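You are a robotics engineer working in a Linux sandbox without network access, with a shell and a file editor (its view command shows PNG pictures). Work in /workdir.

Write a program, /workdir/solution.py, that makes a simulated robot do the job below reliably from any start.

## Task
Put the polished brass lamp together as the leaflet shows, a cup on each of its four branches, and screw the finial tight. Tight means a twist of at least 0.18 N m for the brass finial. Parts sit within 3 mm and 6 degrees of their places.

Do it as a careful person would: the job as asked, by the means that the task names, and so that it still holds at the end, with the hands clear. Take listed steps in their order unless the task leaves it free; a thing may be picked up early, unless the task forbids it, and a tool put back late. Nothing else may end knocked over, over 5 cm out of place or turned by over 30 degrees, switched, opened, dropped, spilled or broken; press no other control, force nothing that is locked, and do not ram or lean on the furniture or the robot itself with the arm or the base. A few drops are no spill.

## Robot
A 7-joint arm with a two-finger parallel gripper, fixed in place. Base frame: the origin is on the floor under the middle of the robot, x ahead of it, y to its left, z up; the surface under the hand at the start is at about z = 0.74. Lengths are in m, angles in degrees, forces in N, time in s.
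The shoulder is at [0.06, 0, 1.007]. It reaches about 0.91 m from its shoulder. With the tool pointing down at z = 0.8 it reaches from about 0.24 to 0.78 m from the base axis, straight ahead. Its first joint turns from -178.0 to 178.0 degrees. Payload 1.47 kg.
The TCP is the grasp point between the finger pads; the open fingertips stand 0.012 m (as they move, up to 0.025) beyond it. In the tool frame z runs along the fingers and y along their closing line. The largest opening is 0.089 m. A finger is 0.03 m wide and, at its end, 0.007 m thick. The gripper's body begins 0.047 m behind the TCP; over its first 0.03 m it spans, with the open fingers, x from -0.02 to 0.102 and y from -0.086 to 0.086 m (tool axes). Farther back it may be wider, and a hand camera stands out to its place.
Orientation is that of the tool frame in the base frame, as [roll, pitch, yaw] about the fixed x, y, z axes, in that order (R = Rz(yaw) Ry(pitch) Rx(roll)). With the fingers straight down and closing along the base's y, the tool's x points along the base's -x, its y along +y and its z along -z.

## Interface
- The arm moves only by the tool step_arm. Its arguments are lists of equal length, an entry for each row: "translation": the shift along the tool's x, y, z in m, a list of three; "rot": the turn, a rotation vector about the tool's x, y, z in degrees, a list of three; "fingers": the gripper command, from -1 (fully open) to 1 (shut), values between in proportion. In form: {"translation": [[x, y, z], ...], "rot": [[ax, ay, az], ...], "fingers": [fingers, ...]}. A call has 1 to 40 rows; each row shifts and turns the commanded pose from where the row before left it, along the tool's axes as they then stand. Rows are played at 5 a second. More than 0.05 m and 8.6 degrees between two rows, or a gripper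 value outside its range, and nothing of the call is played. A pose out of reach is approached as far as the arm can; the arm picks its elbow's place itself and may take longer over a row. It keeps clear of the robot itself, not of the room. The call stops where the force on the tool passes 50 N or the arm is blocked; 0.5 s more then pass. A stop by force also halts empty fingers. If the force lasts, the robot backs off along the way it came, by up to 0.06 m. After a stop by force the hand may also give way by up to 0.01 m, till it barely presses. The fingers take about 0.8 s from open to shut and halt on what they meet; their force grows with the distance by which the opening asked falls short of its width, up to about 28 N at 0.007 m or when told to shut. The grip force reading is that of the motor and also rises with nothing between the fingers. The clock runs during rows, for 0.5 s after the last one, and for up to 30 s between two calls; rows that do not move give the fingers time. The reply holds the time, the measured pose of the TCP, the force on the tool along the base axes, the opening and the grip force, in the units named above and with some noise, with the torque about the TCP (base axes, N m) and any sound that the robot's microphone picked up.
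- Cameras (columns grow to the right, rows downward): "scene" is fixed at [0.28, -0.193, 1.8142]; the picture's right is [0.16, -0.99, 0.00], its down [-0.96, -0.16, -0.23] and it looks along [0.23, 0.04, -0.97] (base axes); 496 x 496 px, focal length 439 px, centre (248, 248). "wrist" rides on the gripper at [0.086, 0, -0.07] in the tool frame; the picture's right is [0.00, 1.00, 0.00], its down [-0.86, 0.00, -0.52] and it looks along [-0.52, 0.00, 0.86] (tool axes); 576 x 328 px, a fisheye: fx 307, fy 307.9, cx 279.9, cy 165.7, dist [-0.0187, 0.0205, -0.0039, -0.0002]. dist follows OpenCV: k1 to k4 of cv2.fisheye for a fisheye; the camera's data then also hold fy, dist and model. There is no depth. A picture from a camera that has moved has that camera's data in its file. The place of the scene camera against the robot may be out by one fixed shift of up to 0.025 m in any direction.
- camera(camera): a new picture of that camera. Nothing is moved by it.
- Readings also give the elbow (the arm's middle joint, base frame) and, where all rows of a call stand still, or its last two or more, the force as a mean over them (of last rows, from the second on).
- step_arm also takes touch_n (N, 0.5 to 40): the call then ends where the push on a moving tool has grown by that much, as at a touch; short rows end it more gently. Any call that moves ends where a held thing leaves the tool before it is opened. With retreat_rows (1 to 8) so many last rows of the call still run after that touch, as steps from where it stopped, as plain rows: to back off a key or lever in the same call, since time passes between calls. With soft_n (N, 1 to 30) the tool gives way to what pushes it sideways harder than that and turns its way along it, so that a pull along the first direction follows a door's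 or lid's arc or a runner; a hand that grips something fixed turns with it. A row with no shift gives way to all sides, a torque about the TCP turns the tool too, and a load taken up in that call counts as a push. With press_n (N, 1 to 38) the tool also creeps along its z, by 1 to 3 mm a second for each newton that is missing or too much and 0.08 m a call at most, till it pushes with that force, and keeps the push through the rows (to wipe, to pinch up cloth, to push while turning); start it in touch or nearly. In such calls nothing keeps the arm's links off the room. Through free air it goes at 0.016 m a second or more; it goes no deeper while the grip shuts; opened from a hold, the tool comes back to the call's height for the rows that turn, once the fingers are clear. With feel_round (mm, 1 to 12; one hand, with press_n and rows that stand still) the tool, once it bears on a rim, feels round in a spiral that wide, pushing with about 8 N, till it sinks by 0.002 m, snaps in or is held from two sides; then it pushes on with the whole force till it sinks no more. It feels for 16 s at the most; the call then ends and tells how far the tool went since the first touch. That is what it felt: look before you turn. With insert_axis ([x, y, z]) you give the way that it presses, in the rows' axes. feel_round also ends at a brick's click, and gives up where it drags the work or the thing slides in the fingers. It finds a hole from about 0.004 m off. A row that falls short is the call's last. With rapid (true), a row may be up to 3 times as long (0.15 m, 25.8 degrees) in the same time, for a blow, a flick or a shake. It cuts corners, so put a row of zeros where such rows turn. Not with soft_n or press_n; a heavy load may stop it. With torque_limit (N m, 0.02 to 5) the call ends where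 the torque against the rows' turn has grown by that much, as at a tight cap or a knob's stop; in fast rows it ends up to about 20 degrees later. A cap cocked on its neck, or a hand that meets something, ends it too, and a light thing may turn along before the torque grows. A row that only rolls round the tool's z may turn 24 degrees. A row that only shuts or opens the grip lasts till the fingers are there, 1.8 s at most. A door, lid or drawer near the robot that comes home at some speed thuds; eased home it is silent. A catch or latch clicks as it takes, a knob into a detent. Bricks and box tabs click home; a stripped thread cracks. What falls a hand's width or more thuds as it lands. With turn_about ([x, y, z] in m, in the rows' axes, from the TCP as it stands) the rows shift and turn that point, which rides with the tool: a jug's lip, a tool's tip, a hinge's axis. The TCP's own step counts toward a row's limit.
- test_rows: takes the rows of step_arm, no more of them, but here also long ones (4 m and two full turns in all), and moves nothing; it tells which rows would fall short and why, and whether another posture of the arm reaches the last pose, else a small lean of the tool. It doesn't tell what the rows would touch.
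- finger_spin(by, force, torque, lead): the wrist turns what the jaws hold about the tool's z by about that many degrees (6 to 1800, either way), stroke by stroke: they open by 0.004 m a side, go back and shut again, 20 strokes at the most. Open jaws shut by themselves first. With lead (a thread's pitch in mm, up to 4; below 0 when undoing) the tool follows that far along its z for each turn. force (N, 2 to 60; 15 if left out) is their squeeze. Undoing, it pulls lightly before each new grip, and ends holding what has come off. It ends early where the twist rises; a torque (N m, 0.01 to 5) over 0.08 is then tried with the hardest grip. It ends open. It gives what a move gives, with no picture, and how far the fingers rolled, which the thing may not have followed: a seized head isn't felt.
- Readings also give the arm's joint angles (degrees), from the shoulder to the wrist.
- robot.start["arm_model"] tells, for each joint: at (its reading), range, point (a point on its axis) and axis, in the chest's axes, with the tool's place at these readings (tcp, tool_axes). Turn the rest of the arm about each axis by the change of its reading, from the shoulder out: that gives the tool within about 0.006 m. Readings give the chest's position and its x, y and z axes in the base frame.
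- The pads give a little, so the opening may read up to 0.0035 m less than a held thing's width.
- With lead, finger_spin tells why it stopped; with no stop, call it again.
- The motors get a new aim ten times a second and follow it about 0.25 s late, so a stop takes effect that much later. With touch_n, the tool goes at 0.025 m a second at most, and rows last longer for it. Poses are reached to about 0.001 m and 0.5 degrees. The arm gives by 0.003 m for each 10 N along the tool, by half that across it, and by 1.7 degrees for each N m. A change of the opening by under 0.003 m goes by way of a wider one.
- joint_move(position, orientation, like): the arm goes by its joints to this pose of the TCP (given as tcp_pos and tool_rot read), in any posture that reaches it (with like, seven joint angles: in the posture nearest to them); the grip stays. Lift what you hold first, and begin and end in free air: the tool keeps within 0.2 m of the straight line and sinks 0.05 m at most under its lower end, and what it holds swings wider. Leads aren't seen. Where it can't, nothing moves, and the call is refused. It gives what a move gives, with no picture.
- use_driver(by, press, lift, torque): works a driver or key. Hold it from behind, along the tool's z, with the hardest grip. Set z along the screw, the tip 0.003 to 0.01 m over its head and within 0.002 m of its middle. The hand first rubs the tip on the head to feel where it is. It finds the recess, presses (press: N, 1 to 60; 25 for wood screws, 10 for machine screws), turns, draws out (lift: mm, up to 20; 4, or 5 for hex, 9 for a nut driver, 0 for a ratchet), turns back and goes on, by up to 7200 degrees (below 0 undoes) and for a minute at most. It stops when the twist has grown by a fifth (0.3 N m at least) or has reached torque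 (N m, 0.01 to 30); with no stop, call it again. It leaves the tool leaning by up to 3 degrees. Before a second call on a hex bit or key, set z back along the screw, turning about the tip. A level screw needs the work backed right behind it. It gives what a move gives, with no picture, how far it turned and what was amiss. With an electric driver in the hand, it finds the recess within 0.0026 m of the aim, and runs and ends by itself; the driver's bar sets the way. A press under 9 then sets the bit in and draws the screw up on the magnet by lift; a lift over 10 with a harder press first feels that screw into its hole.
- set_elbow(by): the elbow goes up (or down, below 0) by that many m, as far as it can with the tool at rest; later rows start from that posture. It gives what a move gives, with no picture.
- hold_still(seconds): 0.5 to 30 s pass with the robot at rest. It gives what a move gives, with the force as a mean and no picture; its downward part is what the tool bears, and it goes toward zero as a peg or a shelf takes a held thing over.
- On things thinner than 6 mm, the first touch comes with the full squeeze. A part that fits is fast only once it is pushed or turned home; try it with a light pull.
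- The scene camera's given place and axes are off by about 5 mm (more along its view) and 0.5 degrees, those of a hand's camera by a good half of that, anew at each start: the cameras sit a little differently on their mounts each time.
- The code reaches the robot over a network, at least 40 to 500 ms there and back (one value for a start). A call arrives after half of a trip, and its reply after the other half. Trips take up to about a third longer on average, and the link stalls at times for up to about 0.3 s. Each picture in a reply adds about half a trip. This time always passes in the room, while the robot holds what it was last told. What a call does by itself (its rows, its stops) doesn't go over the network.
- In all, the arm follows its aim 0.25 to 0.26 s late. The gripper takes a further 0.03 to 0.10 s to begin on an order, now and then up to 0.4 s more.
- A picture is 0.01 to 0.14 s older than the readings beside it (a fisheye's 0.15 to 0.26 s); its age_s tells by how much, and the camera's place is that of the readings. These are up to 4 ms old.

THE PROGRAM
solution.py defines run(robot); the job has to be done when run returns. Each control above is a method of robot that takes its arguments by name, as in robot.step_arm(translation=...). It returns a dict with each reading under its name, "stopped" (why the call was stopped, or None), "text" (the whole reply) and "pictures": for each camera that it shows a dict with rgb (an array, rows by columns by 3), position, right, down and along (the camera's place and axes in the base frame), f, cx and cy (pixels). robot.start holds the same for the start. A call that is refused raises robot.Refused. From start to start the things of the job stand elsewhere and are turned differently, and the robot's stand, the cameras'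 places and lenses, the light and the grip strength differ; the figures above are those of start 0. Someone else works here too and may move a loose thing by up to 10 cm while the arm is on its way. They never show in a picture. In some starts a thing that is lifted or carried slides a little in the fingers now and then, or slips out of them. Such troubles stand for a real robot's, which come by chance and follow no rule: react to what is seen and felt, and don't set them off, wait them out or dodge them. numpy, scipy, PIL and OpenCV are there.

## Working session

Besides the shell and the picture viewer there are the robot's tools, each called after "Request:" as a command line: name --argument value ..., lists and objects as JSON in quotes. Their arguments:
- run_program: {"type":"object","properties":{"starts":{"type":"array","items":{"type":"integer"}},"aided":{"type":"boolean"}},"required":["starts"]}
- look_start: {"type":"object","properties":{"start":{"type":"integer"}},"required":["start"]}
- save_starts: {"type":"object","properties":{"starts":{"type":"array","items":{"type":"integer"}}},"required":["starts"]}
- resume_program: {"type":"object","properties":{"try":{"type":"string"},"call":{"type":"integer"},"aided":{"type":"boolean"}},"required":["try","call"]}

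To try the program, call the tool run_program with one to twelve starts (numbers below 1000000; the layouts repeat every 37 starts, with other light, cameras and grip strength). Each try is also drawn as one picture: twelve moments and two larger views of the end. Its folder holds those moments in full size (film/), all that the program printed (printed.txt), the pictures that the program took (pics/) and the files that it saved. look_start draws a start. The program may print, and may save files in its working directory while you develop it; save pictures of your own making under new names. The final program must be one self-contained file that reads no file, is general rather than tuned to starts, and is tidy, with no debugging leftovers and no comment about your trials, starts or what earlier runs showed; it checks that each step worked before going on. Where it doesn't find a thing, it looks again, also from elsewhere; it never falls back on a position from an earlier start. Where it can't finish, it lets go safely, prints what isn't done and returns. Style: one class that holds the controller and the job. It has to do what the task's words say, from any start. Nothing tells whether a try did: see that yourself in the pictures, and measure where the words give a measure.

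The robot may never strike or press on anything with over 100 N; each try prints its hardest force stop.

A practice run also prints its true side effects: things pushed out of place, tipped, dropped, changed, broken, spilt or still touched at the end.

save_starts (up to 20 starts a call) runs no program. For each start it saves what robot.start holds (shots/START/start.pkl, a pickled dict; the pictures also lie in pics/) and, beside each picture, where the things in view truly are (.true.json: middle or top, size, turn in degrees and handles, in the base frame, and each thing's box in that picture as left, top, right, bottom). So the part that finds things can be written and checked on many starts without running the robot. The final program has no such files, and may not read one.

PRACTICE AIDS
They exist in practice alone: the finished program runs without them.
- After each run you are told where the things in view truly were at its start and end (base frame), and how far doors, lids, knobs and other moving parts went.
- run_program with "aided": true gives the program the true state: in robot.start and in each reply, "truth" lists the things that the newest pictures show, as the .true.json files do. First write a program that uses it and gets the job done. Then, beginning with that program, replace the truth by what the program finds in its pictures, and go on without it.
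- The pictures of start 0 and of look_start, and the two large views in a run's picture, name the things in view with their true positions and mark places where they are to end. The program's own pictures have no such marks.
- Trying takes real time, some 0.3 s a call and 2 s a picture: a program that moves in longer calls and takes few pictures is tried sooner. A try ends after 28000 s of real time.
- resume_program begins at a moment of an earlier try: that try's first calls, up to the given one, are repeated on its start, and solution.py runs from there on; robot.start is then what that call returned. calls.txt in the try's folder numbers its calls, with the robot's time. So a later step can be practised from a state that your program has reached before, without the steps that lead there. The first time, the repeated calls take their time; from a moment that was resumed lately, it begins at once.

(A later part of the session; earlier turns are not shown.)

```bash
cd /workdir; ls -R runs/003_start0 | head -50; cat runs/003_start0/calls.txt; cut -c1-400 runs/003_start0/printed.txt | head -120
```

```text
runs/003_start0:
calls.txt
film
film.png
pics
printed.txt
solution.py

runs/003_start0/film:
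00_0s.png
01_0s.png
02_6s.png
03_6s.png
04_6s.png
05_6s.png
06_9s.png
07_9s.png
08_9s.png
09_9s.png
10_9s.png
11_9s.png

runs/003_start0/pics:
000_scene.json
000_scene.png
000_wrist.json
000_wrist.png
002_wrist.json
002_wrist.png
008_wrist.json
008_wrist.png
011_scene.json
011_scene.png
1 1.2 s step_arm
2 1.4 s camera
3 2.6 s hold_still
4 2.8 s test_rows
5 4.6 s step_arm
6 5.9 s step_arm
7 6.1 s camera
8 7.6 s joint_move
9 9.1 s set_elbow
10 9.2 s camera
['Refused', 'start']
dict_keys(['stopped', 'text', 't', 'tcp_pos', 'tool_rot', 'contact_force', 'wrist_torque', 'grip_width', 'finger_force', 'joint angles', 'elbow', 'chest position', 'chest axes', 'truth', 'pictures', 'arm_model'])
[{'name': 'lamp foot', 'centre': [0.565, -0.113, 0.862], 'size': [0.15, 0.15, 0.245], 'yaw': 6.0, 'tilt': 0, 'foot_top_z': [0.74, 0.985]}, {'name': 'vase stem', 'centre': [0.372, -0.004, 0.763], 'size': [0.044, 0.044, 0.046], 'yaw': 115.0, 'tilt': 0, 'foot_top_z': [0.74, 0.786]}, {'name': 'brass collar', 'centre': [0.53, 0.318, 0.748], 'size': [0.056, 0.056, 0.016], 'yaw': 135.0, 'tilt': 0, 'foot_
--- step {'stopped': None, 'text': None, 't': None, 'tcp_pos': None, 'tool_rot': None, 'contact_force': None, 'wrist_torque': None, 'grip_width': None, 'finger_force': None, 'joint angles': None, 'elbow': None, "joints allow a turn about the tool's z of": None, 'chest position': None, 'chest axes': None, 'truth': None, 'pictures': []}
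t: 1.2
tcp_pos: [0.3599, -0.3737, 1.0706]
tool_rot: [180.0, -0.1, -180.0]
contact_force: [0.5, -0.2, -0.2]
wrist_torque: [-0.01, 0.0, -0.03]
grip_width: 0.0886
finger_force: 0.0
joint angles: [-56.0, 0.1, 4.8, 99.8, -0.1, 80.2, 128.8]
elbow: [0.092, -0.0403, 1.2988]
joints allow a turn about the tool's z of: [40.0, -300.0]
chest position: [-0.0002, -0.0002, 1.0069]
chest axes: [[1.0, 0.0, 0.0], [0.0, 1.0, 0.0], [0.0, 0.0, 1.0]]
0.949315071105957
--- cam {'stopped': None, 'text': None, 'taken': None, 'truth': None, 'pictures': ['wrist']}
taken
3.10268497467041
--- hold {'stopped': None, 'text': None, 't': None, 'tcp_pos': None, 'tool_rot': None, 'contact_force': None, 'mean force': None, 'wrist_torque': None, 'grip_width': None, 'finger_force': None, 'joint angles': None, 'elbow': None, 'chest position': None, 'chest axes': None, 'truth': None, 'pictures': []}
t: 2.6
tcp_pos: [0.3595, -0.3736, 1.0707]
tool_rot: [180.0, 0.0, -179.9]
contact_force: [0.0, 0.4, -1.2]
mean force: [-0.06, -0.06, 0.27]
wrist_torque: [0.04, 0.02, -0.03]
grip_width: 0.0886
finger_force: 0.0
joint angles: [-56.0, -0.1, 4.7, 100.0, 0.0, 80.1, 128.7]
elbow: [0.092, -0.0403, 1.2988]
chest position: [-0.0002, -0.0002, 1.0069]
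chest axes: [[1.0, 0.0, 0.0], [0.0, 1.0, 0.0], [0.0, 0.0, 1.0]]
3.989548921585083
--- test {'stopped': None, 'text': None, 'would fall short': None, 'truth': None, 'pictures': []}
would fall short: row 1 (row 1: the arm is stretched; short by 0.372 m and 0.0 degrees; no clear posture reaches the last pose from here)
{'stopped': None, 'text': 'would fall short: row 1 (row 1: the arm is stretched; short by 0.372 m and 0.0 degrees; no clear posture reaches the last pose from here)', 'would fall short': 'row 1 (row 1: the arm is stretched; short by 0.372 m and 0.0 degrees; no clear posture reaches the last pose from here)', 'truth': [{'name': 'lamp foot', 'centre': [0.565, -0.113, 0.862], 'size': [0.15, 0.15, 0.2
4.687066316604614
--- step {'stopped': None, 'text': None, 't': None, 'tcp_pos': None, 'tool_rot': None, 'contact_force': None, 'mean force': None, 'wrist_torque': None, 'grip_width': None, 'finger_force': None, 'joint angles': None, 'elbow': None, "joints allow a turn about the tool's z of": None, 'chest position': None, 'chest axes': None, 'truth': None, 'pictures': []}
t: 4.6
tcp_pos: [0.3595, -0.3736, 1.0707]
tool_rot: [180.0, 0.0, -179.9]
contact_force: [-0.8, -1.0, -0.1]
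mean force: [-0.17, -0.04, -0.07]
wrist_torque: [0.02, 0.0, 0.01]
grip_width: 0.0439
finger_force: 0.0
joint angles: [-56.0, -0.1, 4.7, 100.0, 0.0, 80.1, 128.7]
elbow: [0.092, -0.0403, 1.2988]
joints allow a turn about the tool's z of: [40.0, -300.0]
chest position: [-0.0002, -0.0002, 1.0069]
chest axes: [[1.0, 0.0, 0.0], [0.0, 1.0, 0.0], [0.0, 0.0, 1.0]]
6.022123575210571
--- step {'stopped': None, 'text': None, 't': None, 'tcp_pos': None, 'tool_rot': None, 'contact_force': None, 'mean force': None, 'wrist_torque': None, 'grip_width': None, 'finger_force': None, 'joint angles': None, 'elbow': None, "joints allow a turn about the tool's z of": None, 'chest position': None, 'chest axes': None, 'truth': None, 'pictures': []}
t: 5.9
tcp_pos: [0.3595, -0.3736, 1.0707]
tool_rot: [180.0, 0.0, -179.9]
contact_force: [-0.5, -0.6, 0.1]
mean force: [-0.07, 0.1, -0.05]
wrist_torque: [0.0, 0.01, -0.04]
grip_width: 0.0
finger_force: 22.9
joint angles: [-56.0, -0.1, 4.7, 100.0, 0.0, 80.1, 128.7]
elbow: [0.092, -0.0403, 1.2988]
joints allow a turn about the tool's z of: [40.0, -300.0]
chest position: [-0.0002, -0.0002, 1.0069]
chest axes: [[1.0, 0.0, 0.0], [0.0, 1.0, 0.0], [0.0, 0.0, 1.0]]
7.046351909637451
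--- cam {'stopped': None, 'text': None, 'taken': None, 'truth': None, 'pictures': ['wrist']}
taken
9.426122665405273
--- jm {'stopped': None, 'text': None, 't': None, 'tcp_pos': None, 'tool_rot': None, 'contact_force': None, 'wrist_torque': None, 'grip_width': None, 'finger_force': None, 'joint angles': None, 'elbow': None, 'chest position': None, 'chest axes': None, 'truth': None, 'pictures': []}
t: 7.6
tcp_pos: [0.3993, -0.0988, 1.0994]
tool_rot: [180.0, 0.1, -179.9]
contact_force: [-0.2, 0.1, -0.5]
wrist_torque: [-0.02, -0.02, -0.02]
grip_width: 0.0
finger_force: 22.7
joint angles: [-64.6, -31.2, 35.1, 117.7, 17.4, 88.7, 145.9]
elbow: [0.0389, 0.1173, 1.2816]
chest position: [-0.0002, -0.0001, 1.0069]
chest axes: [[1.0, 0.0001, 0.0], [-0.0001, 1.0, 0.0], [0.0, 0.0, 1.0]]
10.768803596496582
--- elbow {'stopped': None, 'text': None, 't': None, 'tcp_pos': None, 'tool_rot': None, 'contact_force': None, 'wrist_torque': None, 'grip_width': None, 'finger_force': None, 'joint angles': None, 'elbow': None, 'out of reach, approached as far as the arm can': None, 'chest position': None, 'chest axes': None, 'truth': None, 'pictures': []}
t: 9.1
tcp_pos: [0.4, -0.1001, 1.1001]
tool_rot: [-179.9, 0.0, -179.9]
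contact_force: [-0.1, 0.2, -0.7]
wrist_torque: [-0.02, 0.04, 0.0]
grip_width: 0.0
finger_force: 22.6
joint angles: [-32.3, -24.3, 12.3, 118.1, 5.0, 85.7, 158.4]
elbow: [0.0041, 0.0497, 1.2951]
out of reach, approached as far as the arm can: row 1
chest position: [-0.0002, -0.0002, 1.0069]
chest axes: [[1.0, 0.0, 0.0], [0.0, 1.0, 0.0], [0.0, 0.0, 1.0]]
11.992511510848999
--- cam {'stopped': None, 'text': None, 'taken': None, 'truth': None, 'pictures': ['scene']}
taken
13.234720945358276
```

View /workdir/runs/003_start0/film.png

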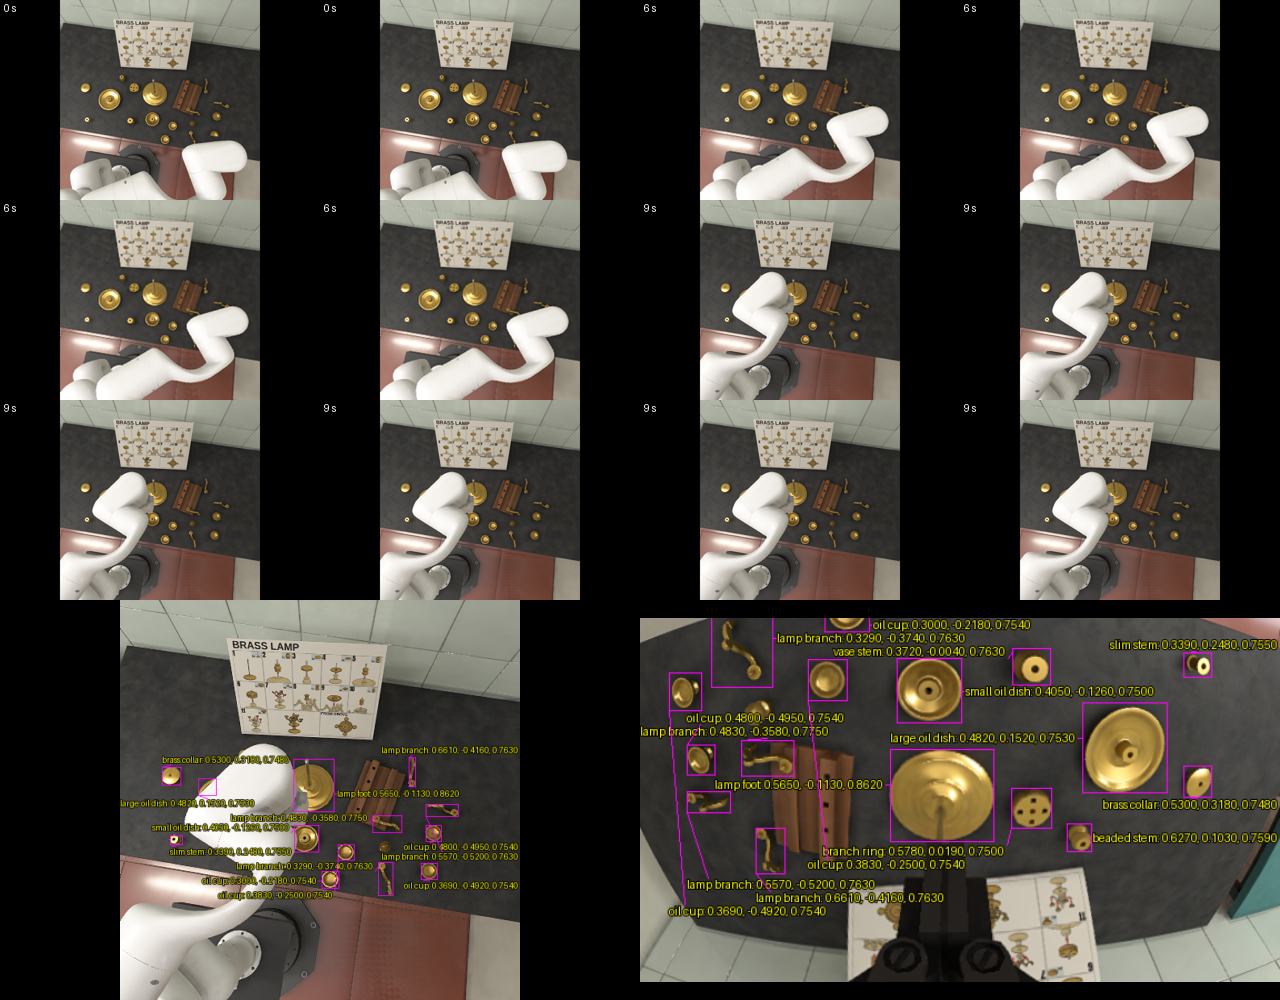

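```bash
cd /workdir; cat > w/xlib.py <<'E'
import numpy as np, time, pickle
from scipy.spatial.transform import Rotation as Rot
np.set_printoptions(precision=4,suppress=True,linewidth=160)
def down(yaw=0.0,tilt=0.0):
    """camera looks toward azimuth yaw; tilt>0 swings the fingers toward that azimuth"""
    return (Rot.from_euler('z',yaw,degrees=True)*Rot.from_euler('y',-tilt,degrees=True)).as_matrix()@np.diag([-1.,1,-1])
class X:
    def __init__(s,robot):
        s.r=robot; s.take(robot.start); s.cp,s.cR=s.p.copy(),s.R.copy(); s.f=-1; s.shots=[]
        s.truth=robot.start.get('truth')
    def take(s,r):
        s.last=r; s.p=np.array(r['tcp_pos']); s.R=Rot.from_euler('xyz',r['tool_rot'],degrees=True).as_matrix()
    def rows(s,p,R,v=0.04,w=7):
        rv=Rot.from_matrix(s.cR.T@R).as_rotvec(); d=np.array(p)-s.cp
        n=max(1,int(np.ceil(max(np.linalg.norm(d)/v,np.degrees(np.linalg.norm(rv))/w))))
        T=[];Q=[];Rc=s.cR
        for i in range(n):
            T.append((Rc.T@d/n).tolist()); Q.append(np.degrees(rv/n).tolist()); Rc=Rc@Rot.from_rotvec(rv/n).as_matrix()
        return T,Q
    def go(s,p,R=None,v=0.04,w=7,say=True,**k):
        R=s.cR if R is None else R
        T,Q=s.rows(p,R,v,w)
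        for i in range(0,len(T),40):
            r=s.r.step_arm(translation=T[i:i+40],rot=Q[i:i+40],fingers=[s.f]*len(T[i:i+40]),**k); s.take(r)
            if r['stopped']: break
        s.cp,s.cR=np.array(p,float),R
        e=(s.p-s.cp)*1000; a=np.degrees(Rot.from_matrix(s.R@s.cR.T).as_rotvec())
        extra={k:v for k,v in r.items() if k not in ('text','t','tcp_pos','tool_rot','contact_force','wrist_torque','grip_width','finger_force','joint angles','elbow','chest position','chest axes','truth','pictures',"joints allow a turn about the tool's z of") and v is not None}
        if say: print('go',r['t'],s.cp,'err',e.round(1),a.round(2),'F',r['contact_force'],'w',r['grip_width'],r['joint angles'],extra)
        if r['stopped'] or np.linalg.norm(e)>4 or np.linalg.norm(a)>2: s.cp,s.cR=s.p.copy(),s.R.copy()
        return r
    def grip(s,f,**k):
        s.f=f; r=s.r.step_arm(translation=[[0,0,0]],rot=[[0,0,0]],fingers=[f],**k); s.take(r)
        print('grip',f,r['grip_width'],r['finger_force'],r['contact_force'],r.get('mean force'),s.p,r['stopped']); return r
    def width(s,w): return s.grip(float(np.clip(1-2*w/0.0886,-1,1)))
    def shot(s,tag='',cam='wrist'):
        r=s.r.camera(camera=cam); pic=r['pictures'][cam]
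        s.shots.append(dict(tag=tag,pic=pic,p=s.p.copy(),R=s.R.copy(),truth=r.get('truth'),w=s.last['grip_width'],q=s.last['joint angles']))
        pickle.dump(s.shots,open('shots.pkl','wb')); return r
    def thing(s,name,k=0):
        return [t for t in s.truth if t['name']==name][k]
    def lookpose(s,target,dist,yaw,tilt,off=0):
        R=down(yaw,tilt); a=np.radians(31.07+off)
        al=R@np.array([-np.sin(a),0,np.cos(a)])
        cam=np.array(target)-al*dist
        return cam-R@np.array([0.086,0,-0.07]),R
E
cat w/xlib.py > solution.py; cat >> solution.py <<'E'
def run(robot):
    x=X(robot)
    x.go([0.35,-0.3,1.15])
    x.shot('s','scene')
    # leaflet
    x.go([0.62,-0.12,1.13],down(0,20)); x.shot('leaf')
    x.go([0.66,-0.03,1.08],down(0,25)); x.shot('leaf')
    x.go([0.66,-0.2,1.08],down(0,25)); x.shot('leaf')
    x.go([0.66,-0.24,0.96],down(0,25)); x.shot('leaf')
    x.go([0.66,-0.24,1.08],down(0,25))
    x.go([0.66,0.02,1.08],down(0,25))
    x.go([0.66,0.02,0.96],down(0,25)); x.shot('leaf')
    x.go([0.5,0.1,1.05],down(0,0))
    for name in ['branch ring','beaded stem','large oil dish','brass collar','slim stem','vase stem']:
        c=np.array(x.thing(name)['centre'])
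        p,R=x.lookpose(c,0.12,0,0,-15); p[2]=max(p[2],0.815)
        x.go([p[0],p[1],0.88],R); x.go(p,R); x.shot(name)
        p,R=x.lookpose(c,0.19,0,25,8)
        x.go([p[0],p[1],0.88],R); x.go([p[0],p[1],max(p[2],0.835)],R); x.shot(name)
        x.go([p[0],p[1],0.88],R)
E
```

```text
(no output)
```

Request:
run_program --starts '[0]' --aided true

```text
start 0: the program ran to its end; ended at 63 s after 57 calls; force stops 0; side effects: none; picture: runs/004_start0/film.png
truly, at the start (base frame, m): lamp foot middle [0.565, -0.113, 0.862], turned 6.0 degrees; vase stem middle [0.372, -0.004, 0.763], turned 115.0 degrees; brass collar middle [0.53, 0.318, 0.748], turned 135.0 degrees; large oil dish middle [0.482, 0.152, 0.753], turned 179.0 degrees; beaded stem middle [0.627, 0.103, 0.759], turned 6.0 degrees; branch ring middle [0.578, 0.019, 0.75], turned 3.0 degrees; slim stem middle [0.339, 0.248, 0.755], turned 84.0 degrees; small oil dish middle [0.405, -0.126, 0.75], turned -136.0 degrees; lamp branch middle [0.483, -0.358, 0.775], turned 75.0 degrees; oil cup middle [0.48, -0.495, 0.754], turned 174.0 degrees; lamp branch middle [0.329, -0.374, 0.763], turned 24.0 degrees; oil cup middle [0.3, -0.218, 0.754], turned -91.0 degrees; lamp branch middle [0.557, -0.52, 0.763], turned -95.0 degrees; oil cup middle [0.383, -0.25, 0.754], turned 68.0 degrees; lamp branch middle [0.661, -0.416, 0.763], turned -173.0 degrees; oil cup middle [0.369, -0.492, 0.754], turned 74.0 degrees
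truly, at the end (base frame, m): lamp foot middle [0.565, -0.113, 0.862], turned 6.0 degrees; vase stem middle [0.372, -0.004, 0.763], turned 115.0 degrees; brass collar middle [0.53, 0.318, 0.748], turned 135.0 degrees; large oil dish middle [0.482, 0.152, 0.753], turned 179.0 degrees; beaded stem middle [0.627, 0.103, 0.759], turned 6.0 degrees; branch ring middle [0.578, 0.019, 0.75], turned 3.0 degrees; slim stem middle [0.339, 0.248, 0.755], turned 84.0 degrees; small oil dish middle [0.405, -0.126, 0.75], turned -136.0 degrees; lamp branch middle [0.483, -0.358, 0.775], turned 75.0 degrees; oil cup middle [0.48, -0.495, 0.754], turned 174.0 degrees; lamp branch middle [0.329, -0.374, 0.763], turned 24.0 degrees; oil cup middle [0.3, -0.218, 0.754], turned -91.0 degrees; lamp branch middle [0.557, -0.52, 0.763], turned -95.0 degrees; oil cup middle [0.383, -0.25, 0.754], turned 68.0 degrees; lamp branch middle [0.661, -0.416, 0.763], turned -173.0 degrees; oil cup middle [0.369, -0.492, 0.754], turned 74.0 degrees
 174.9] {}
go 49.6 [0.4667 0.318  0.88  ] err [-1.5  0.8  0.6] [-0.   0.1  0.2] F [0.0, -0.3, 1.3] w 0.0886 [121.1, 93.6, -101.6, 126.1, 88.3, 76.8, 174.7] {}
go 51.2 [0.3918 0.248  0.88  ] err [-1.7  0.4  0.3] [-0.  -0.   0.2] F [0.0, 0.4, 0.2] w 0.0886 [117.9, 80.8, -105.9, 129.8, 72.7, 96.0, 165.8] {}
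go 52.3 [0.3918 0.248  0.815 ] err [-1.7  0.  -1.3] [-0.1  0.1  0.2] F [0.6, 0.6, -0.1] w 0.0886 [118.6, 84.1, -96.7, 132.9, 81.0, 91.0, 165.2] {}
go 54.1 [0.2757 0.248  0.88  ] err [ 40.9  -0.6 -22.7] [-0.01  8.8   0.1 ] F [0.2, 0.0, -0.7] w 0.0886 [144.7, 108.1, -106.2, 151.4, 86.3, 97.4, 175.2] {'out of reach, approached as far as the arm can': "row 3 (row 3: the arm would meet the robot's body; short by 0.014 m and 3.0 degrees)"}
go 55.0 [0.2757 0.248  0.835 ] err [41.5 -0.5 21.8] [ 0.   9.2 -0. ] F [-0.2, 0.6, 0.8] w 0.0886 [144.2, 107.8, -106.2, 151.1, 86.2, 97.6, 175.0] {'out of reach, approached as far as the arm can': 'row 1 (row 1: joint 7 at its end (1 is at the shoulder); short by 0.023 m and 4.0 degrees)'}
go 56.1 [0.2757 0.248  0.88  ] err [ 41.5  -0.5 -23.2] [ 0.   9.1 -0. ] F [0.1, -0.8, 0.3] w 0.0886 [144.2, 107.8, -106.2, 151.1, 86.2, 97.5, 175.0] {'out of reach, approached as far as the arm can': 'row 1 (row 1: joint 7 at its end (1 is at the shoulder); short by 0.024 m and 5.0 degrees)'}
go 58.2 [ 0.4248 -0.004   0.88  ] err [-2.6  0.   0.7] [0.2 0.2 0.2] F [-0.6, 1.0, -0.6] w 0.0886 [88.9, 79.4, -108.7, 139.4, 68.9, 94.0, 126.8] {}
go 59.3 [ 0.4248 -0.004   0.815 ] err [-2.8  1.7  0.2] [0.1 0.1 0.1] F [0.6, 0.4, -0.6] w 0.0886 [89.9, 82.0, -98.4, 143.0, 78.5, 88.7, 126.3] {}
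go 61.0 [ 0.3087 -0.004   0.88  ] err [ 21.2   1.3 -13.4] [-0.1   4.9   0.16] F [0.0, 0.7, -0.2] w 0.0886 [124.2, 96.2, -115.8, 174.4, 80.3, 85.7, 129.7] {'out of reach, approached as far as the arm can': "row 4 (row 4: the arm would meet the robot's body; short by 0.026 m and 5.0 degrees)"}
go 61.9 [ 0.3087 -0.004   0.835 ] err [21.6  1.5 31.6] [-0.1   5.1   0.16] F [-0.2, 0.1, 0.2] w 0.0886 [124.0, 96.1, -115.8, 174.2, 80.2, 85.8, 129.6] {'out of reach, approached as far as the arm can': "row 1 (row 1: the arm would meet the robot's body; short by 0.039 m and 5.0 degrees)"}
go 63.0 [ 0.3087 -0.004   0.88  ] err [ 21.6   1.5 -13.4] [-0.1   5.1   0.16] F [-0.2, -0.6, 0.2] w 0.0886 [124.0, 96.1, -115.8, 174.2, 80.2, 85.8, 129.6] {'out of reach, approached as far as the arm can': "row 1 (row 1: the arm would meet the robot's body; short by 0.025 m and 5.0 degrees)"}
```

```bash
cd /workdir; cut -c1-250 runs/004_start0/printed.txt | head -32; ls runs/004_start0 runs/004_start0/pics | head -70; cat > w/mont.py <<'E'
import sys,cv2,glob,numpy as np
def mont(files,out,cols=2,scale=1.0):
    ims=[]
    for f in files:
        im=cv2.imread(f); 
        if im.shape[:2]!=(328,576):
            c=np.zeros((328,576,3),np.uint8); c[:,:328]=cv2.resize(im,(328,328),interpolation=cv2.INTER_AREA); im=c
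        im=cv2.resize(im,None,fx=scale,fy=scale,interpolation=cv2.INTER_CUBIC)
        cv2.putText(im,f.split('/')[-1][:-4],(4,14),0,0.45,(0,255,0),1); ims.append(im)
    while len(ims)%cols: ims.append(ims[0]*0)
    cv2.imwrite(out,np.vstack([np.hstack(ims[i:i+cols]) for i in range(0,len(ims),cols)]))
if __name__=='__main__':
    d=sys.argv[1]; a,b=int(sys.argv[2]),int(sys.argv[3])
    fs=sorted(glob.glob(d+'/pics/*.png'),key=lambda f:(int(f.split('/')[-1].split('_')[0]),f))[a:b]
    mont(fs,sys.argv[4] if len(sys.argv)>4 else 'w/m.png',int(sys.argv[5]) if len(sys.argv)>5 else 2,float(sys.argv[6]) if len(sys.argv)>6 else 1.25)
E
python3 w/mont.py runs/004_start0 3 8 w/m0.png 2 1.3;python3 w/mont.py runs/004_start0 8 20 w/m1.png 3 0.95
```

```text
go 1.4 [ 0.35 -0.3   1.15] err [-2.  -0.3 -0.1] [-0.1 -0.  -0. ] F [0.5, -0.2, -0.2] w 0.0886 [-54.9, -10.1, 7.7, 97.6, 1.2, 92.4, 132.7] {}
go 4.5 [ 0.62 -0.12  1.13] err [-2.6  0.6  0.9] [ 0.  -0.1  0.1] F [0.0, 0.4, -1.1] w 0.0886 [-37.7, 3.1, 24.7, 93.3, 3.6, 64.3, 165.6] {}
go 6.4 [ 0.66 -0.03  1.08] err [-1.6  1.7 -0.9] [-0.   0.2  0.1] F [-0.6, 0.3, -0.2] w 0.0886 [2.6, 4.7, -6.0, 101.9, 2.5, 48.7, 175.5] {}
go 8.3 [ 0.66 -0.2   1.08] err [-1.1  1.   0.4] [0.09 0.2  0.14] F [-0.1, 0.0, -0.8] w 0.0886 [-9.9, 12.5, -12.6, 91.4, 14.5, 54.0, 152.0] {}
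go 10.2 [ 0.66 -0.24  0.96] err [-0.6  0.  -0.3] [-0.   0.2 -0. ] F [-0.2, 0.0, 0.2] w 0.0886 [-13.6, 20.0, -11.9, 100.8, 22.5, 38.8, 141.0] {}
go 11.9 [ 0.66 -0.24  1.08] err [-0.2 -0.9 -1.6] [-0.09  0.2  -0.04] F [-0.2, 0.0, 0.2] w 0.0886 [-12.8, 16.3, -14.4, 86.7, 17.6, 56.0, 147.0] {}
go 15.0 [0.66 0.02 1.08] err [-0.7 -1.6 -0.5] [-0.   0.2 -0. ] F [0.4, -0.1, -0.1] w 0.0886 [59.0, 9.3, -61.0, 101.6, 10.7, 49.3, 174.9] {}
go 17.2 [0.66 0.02 0.96] err [-1.2 -1.4 -0.3] [-0.   0.2 -0. ] F [0.1, -0.3, -0.2] w 0.0886 [52.9, 16.4, -53.7, 114.6, 22.6, 32.2, 166.4] {}
go 19.6 [0.5  0.1  1.05] err [-0.3 -1.2  1.6] [-0.2 -0.2 -0. ] F [0.2, 0.0, 0.1] w 0.0886 [103.5, 31.4, -108.7, 107.8, 29.6, 84.0, 168.6] {}
go 21.4 [0.6308 0.019  0.88  ] err [-0.6 -0.3  1.5] [-0.1  0.3  0.1] F [0.5, -0.6, -0.1] w 0.0886 [53.0, 45.3, -67.2, 96.7, 44.3, 69.4, 154.6] {}
go 22.6 [0.6308 0.019  0.815 ] err [-0.2 -0.3  1.3] [-0.1  0.1  0. ] F [0.0, 0.0, 1.0] w 0.0886 [51.2, 50.5, -62.6, 99.5, 50.1, 63.0, 151.7] {}
go 24.5 [0.5147 0.019  0.88  ] err [-2.5 -2.2 -0.1] [-0.09 -0.2   0.06] F [0.0, -0.6, 0.0] w 0.0886 [107.2, 28.8, -100.0, 145.8, 63.3, 25.9, 137.0] {}
go 25.6 [0.5147 0.019  0.835 ] err [-1.7 -0.6  0.1] [-0.  0. -0.] F [-0.1, 1.1, 0.2] w 0.0886 [91.4, 22.2, -80.2, 145.4, 70.7, 15.7, 130.0] {}
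go 26.9 [0.5147 0.019  0.88  ] err [-1.4 -0.9  0.3] [-0.18  0.   -0.08] F [0.0, 0.0, -0.5] w 0.0886 [107.6, 27.4, -100.3, 145.8, 61.0, 24.8, 138.8] {}
go 28.7 [0.6798 0.103  0.88  ] err [ 0.3 -0.2  1.1] [-0.1  0.1 -0.1] F [-1.1, 0.9, 0.0] w 0.0886 [47.7, 51.6, -59.6, 79.1, 44.5, 74.2, 166.2] {}
go 29.9 [0.6798 0.103  0.815 ] err [-0.4 -1.3  0. ] [-0.  -0.1 -0.1] F [0.3, -0.6, -0.4] w 0.0886 [47.1, 55.6, -55.8, 83.0, 47.9, 66.8, 164.1] {}
go 31.6 [0.5637 0.103  0.88  ] err [-0.7 -0.1  0.3] [ 0.36 -0.2   0.27] F [0.3, -0.7, 0.3] w 0.0886 [95.4, 29.7, -81.0, 134.2, 55.8, 24.9, 153.6] {}
go 32.7 [0.5637 0.103  0.835 ] err [-1.3  0.3 -0.3] [0.18 0.   0.18] F [0.4, -0.3, -0.2] w 0.0886 [84.1, 30.5, -66.6, 133.9, 64.5, 18.9, 147.0] {}
go 34.0 [0.5637 0.103  0.88  ] err [-1.8 -0.5 -0.6] [0.27 0.   0.23] F [0.3, -1.1, 0.5] w 0.0886 [95.4, 29.1, -80.8, 134.5, 54.8, 24.4, 154.2] {}
go 36.3 [0.5348 0.152  0.88  ] err [-1.  -0.7  0.7] [0.2 0.1 0.1] F [-0.1, 0.3, 0.2] w 0.0886 [85.1, 35.7, -76.8, 115.8, 40.3, 61.8, 169.3] {}
go 38.2 [0.5348 0.152  0.815 ] err [-2.2  0.7 -1.5] [0.1 0.1 0.1] F [-0.6, -0.2, 0.5] w 0.0886 [79.2, 40.3, -67.3, 118.5, 47.4, 54.4, 165.6] {}
go 40.0 [0.4187 0.152  0.88  ] err [-2.8  0.2  1.9] [-0.09  0.1  -0.04] F [0.1, 0.6, -0.2] w 0.0886 [144.0, 46.8, -108.5, 156.4, 61.8, 33.2, 165.7] {}
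go 41.1 [0.4187 0.152  0.835 ] err [-2.8  0.2  2.6] [0. 0. 0.] F [0.8, 0.2, 1.0] w 0.0886 [137.3, 38.0, -96.2, 156.9, 69.9, 21.4, 160.9] {}
go 42.4 [0.4187 0.152  0.88  ] err [-1.5 -0.4  1.8] [ 0.  -0.  -0.1] F [-0.7, 0.0, -0.3] w 0.0886 [143.7, 46.5, -108.4, 156.2, 61.9, 33.0, 165.6] {}
go 44.3 [0.5828 0.318  0.88  ] err [-0.6 -2.8 -0.9] [-0.3  0.2  0.2] F [0.4, 0.4, 1.3] w 0.0886 [79.2, 79.3, -96.4, 82.3, 79.8, 97.9, 175.4] {}
go 45.5 [0.5828 0.318  0.815 ] err [-1.  -1.8  0. ] [0.1 0.2 0.2] F [0.0, 0.8, -0.1] w 0.0886 [80.6, 83.9, -92.0, 85.8, 84.2, 92.6, 174.3] {}
go 47.2 [0.4667 0.318  0.88  ] err [-0.3 -0.4  0.2] [0.09 0.   0.14] F [0.4, 0.5, 0.0] w 0.0886 [121.0, 93.6, -101.5, 126.3, 88.6, 76.4, 174.5] {}
go 48.3 [0.4667 0.318  0.835 ] err [-0.6 -0.9  0.4] [-0.   0.2  0.1] F [-0.2, 0.5, 0.6] w 0.0886 [122.1, 96.3, -95.7, 127.4, 93.8, 73.6, 174.9] {}
go 49.6 [0.4667 0.318  0.88  ] err [-1.5  0.8  0.6] [-0.   0.1  0.2] F [0.0, -0.3, 1.3] w 0.0886 [121.1, 93.6, -101.6, 126.1, 88.3, 76.8, 174.7] {}
go 51.2 [0.3918 0.248  0.88  ] err [-1.7  0.4  0.3] [-0.  -0.   0.2] F [0.0, 0.4, 0.2] w 0.0886 [117.9, 80.8, -105.9, 129.8, 72.7, 96.0, 165.8] {}
go 52.3 [0.3918 0.248  0.815 ] err [-1.7  0.  -1.3] [-0.1  0.1  0.2] F [0.6, 0.6, -0.1] w 0.0886 [118.6, 84.1, -96.7, 132.9, 81.0, 91.0, 165.2] {}
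go 54.1 [0.2757 0.248  0.88  ] err [ 40.9  -0.6 -22.7] [-0.01  8.8   0.1 ] F [0.2, 0.0, -0.7] w 0.0886 [144.7, 108.1, -106.2, 151.4, 86.3, 97.4, 175.2] {'out of reach, approached as far as the arm can': "row 3 (row 3: the arm would meet the robot's b
runs/004_start0:
calls.txt
film
film.png
pics
printed.txt
shots.pkl
solution.py

runs/004_start0/pics:
000_scene.json
000_scene.png
000_wrist.json
000_wrist.png
002_scene.json
002_scene.png
004_wrist.json
004_wrist.png
006_wrist.json
006_wrist.png
009_wrist.json
009_wrist.png
011_wrist.json
011_wrist.png
016_wrist.json
016_wrist.png
021_wrist.json
021_wrist.png
024_wrist.json
024_wrist.png
029_wrist.json
029_wrist.png
033_wrist.json
033_wrist.png
038_wrist.json
038_wrist.png
041_wrist.json
041_wrist.png
046_wrist.json
046_wrist.png
049_wrist.json
049_wrist.png
054_wrist.json
054_wrist.png
058_wrist.json
058_wrist.png
062_wrist.json
062_wrist.png
066_wrist.json
066_wrist.png
```

View /workdir/w/m0.png

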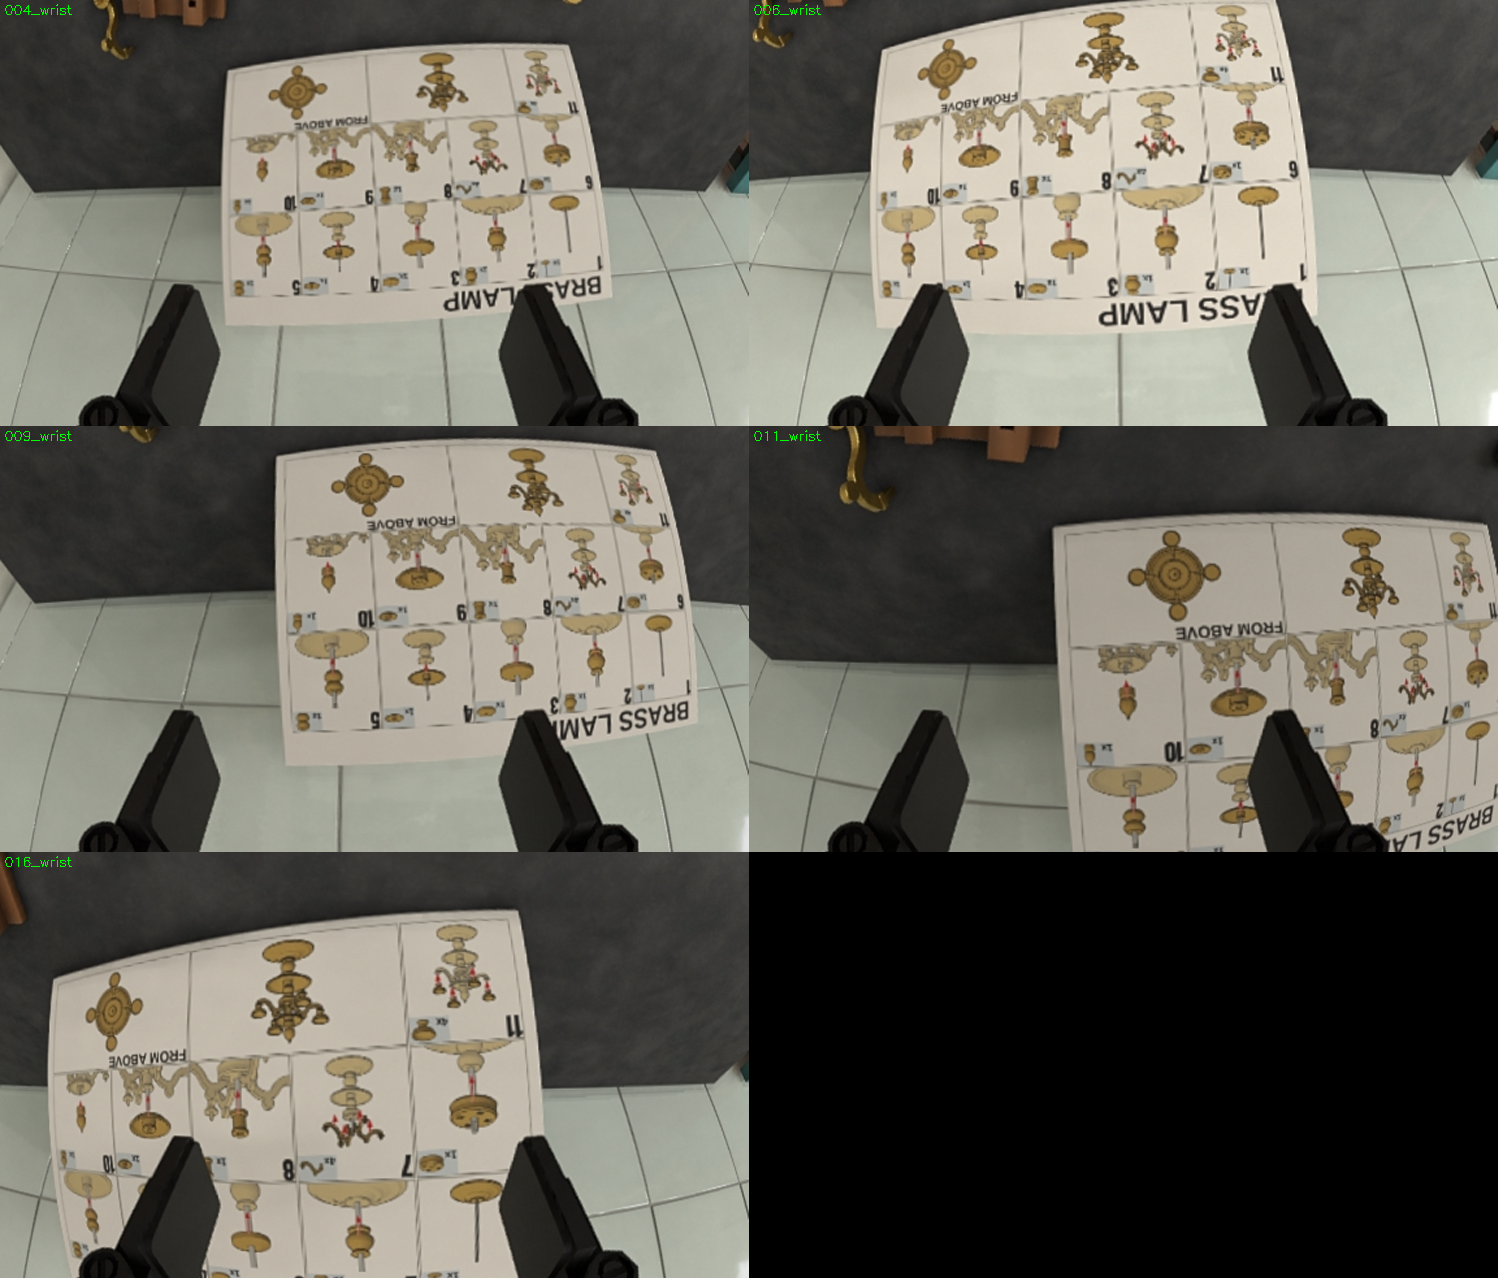

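View /workdir/w/m1.png

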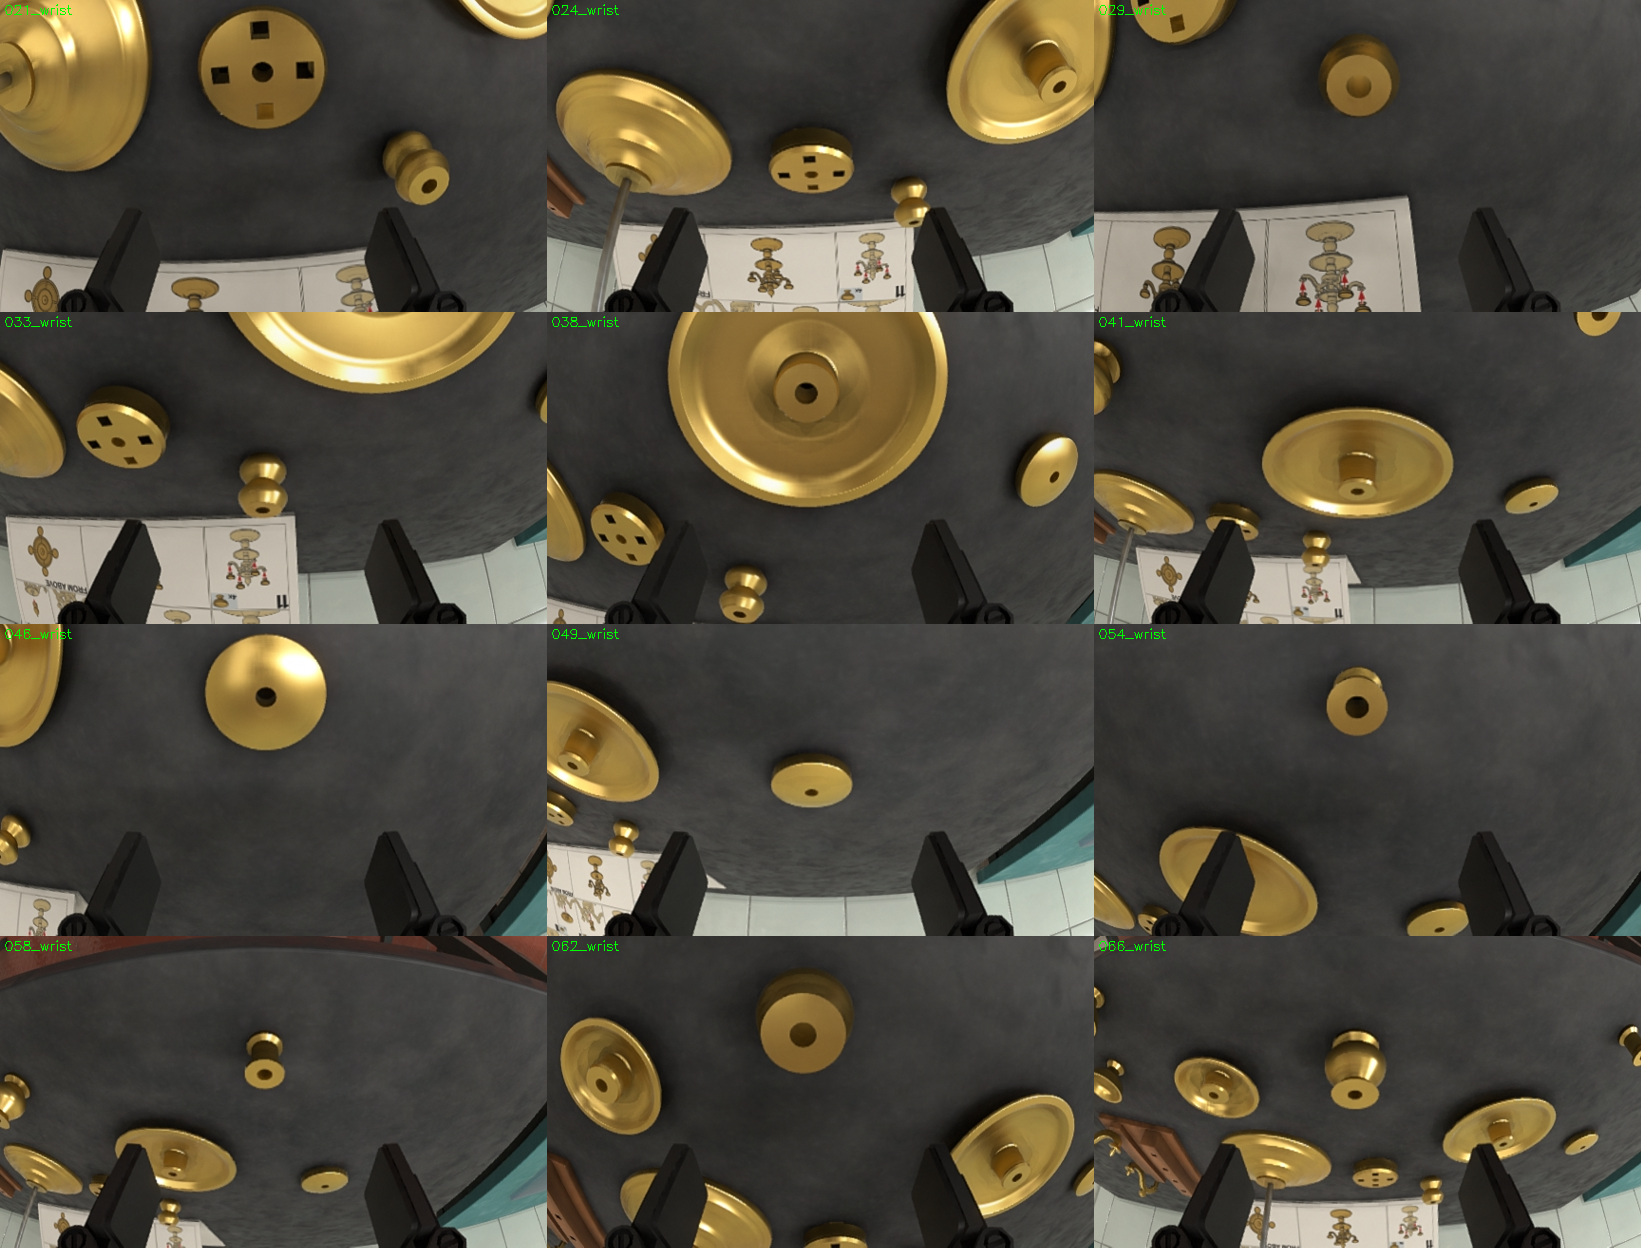

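```bash
cd /workdir; python3 -c "
import cv2, numpy as np
a=cv2.imread('runs/004_start0/pics/016_wrist.png')[::-1,::-1][:290,140:550]
b=cv2.imread('runs/004_start0/pics/011_wrist.png')[::-1,::-1][:290,:350]
cv2.imwrite('w/a.png',cv2.resize(np.hstack([a,b]),None,fx=2.4,fy=2.4,interpolation=cv2.INTER_CUBIC))
"
cat w/xlib.py > solution.py; cat >> solution.py <<'E'
def run(robot):
    x=X(robot)
    x.go([0.35,-0.4,1.1],down(90,0)); x.go([0.35,-0.4,1.1],down(150,0))
    x.go([0.35,-0.4,1.1],down(135,0))
    def look(tag,c,dist,yaw,tilt,off,zmin=0.815,zs=0.9):
        p,R=x.lookpose(c,dist,yaw,tilt,off); p[2]=max(p[2],zmin)
        x.go([p[0],p[1],max(zs,p[2])],R,say=False); x.go(p,R); x.shot(tag); x.go([p[0],p[1],max(zs,p[2])],R,say=False)
    b=[0.557,-0.52,0.763]   # yaw -95
    look('br',b,0.13,175,0,-25)
    look('br',b,0.16,175,25,12,0.83)
    look('br',b,0.12,175,0,10,0.81)
    look('br',b,0.15,85,20,12,0.83)
    look('br',b,0.15,0,20,12,0.83)
    x.go([0.5,-0.5,0.95],down(90,0))
    c=[0.369,-0.492,0.754]
    look('cup',c,0.16,170,25,15,0.81)
    look('cup',c,0.10,170,0,-15,0.80)
    look('fin',[0.405,-0.385,0.76],0.16,120,25,15,0.83)
    look('fin',[0.405,-0.385,0.76],0.12,120,0,-15,0.83)
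    look('rack',[0.57,-0.28,0.75],0.17,170,0,-5,0.85)
    look('rack',[0.57,-0.28,0.75],0.22,80,20,10,0.85)
    look('sd',[0.405,-0.126,0.75],0.17,90,20,10,0.83)
    x.go([0.4,-0.2,1.05],down(90,0))
    look('rod',[0.565,-0.113,0.985],0.11,90,20,15,1.0,1.05)
    look('rod',[0.565,-0.113,0.985],0.12,180,0,0,1.02,1.05)
    look('rod',[0.565,-0.113,0.88],0.28,90,45,0,0.9,1.05)
    x.go([0.4,-0.2,1.05],down(90,0)); x.grip(1); x.shot('shut')
E
```

```text
(no output)
```

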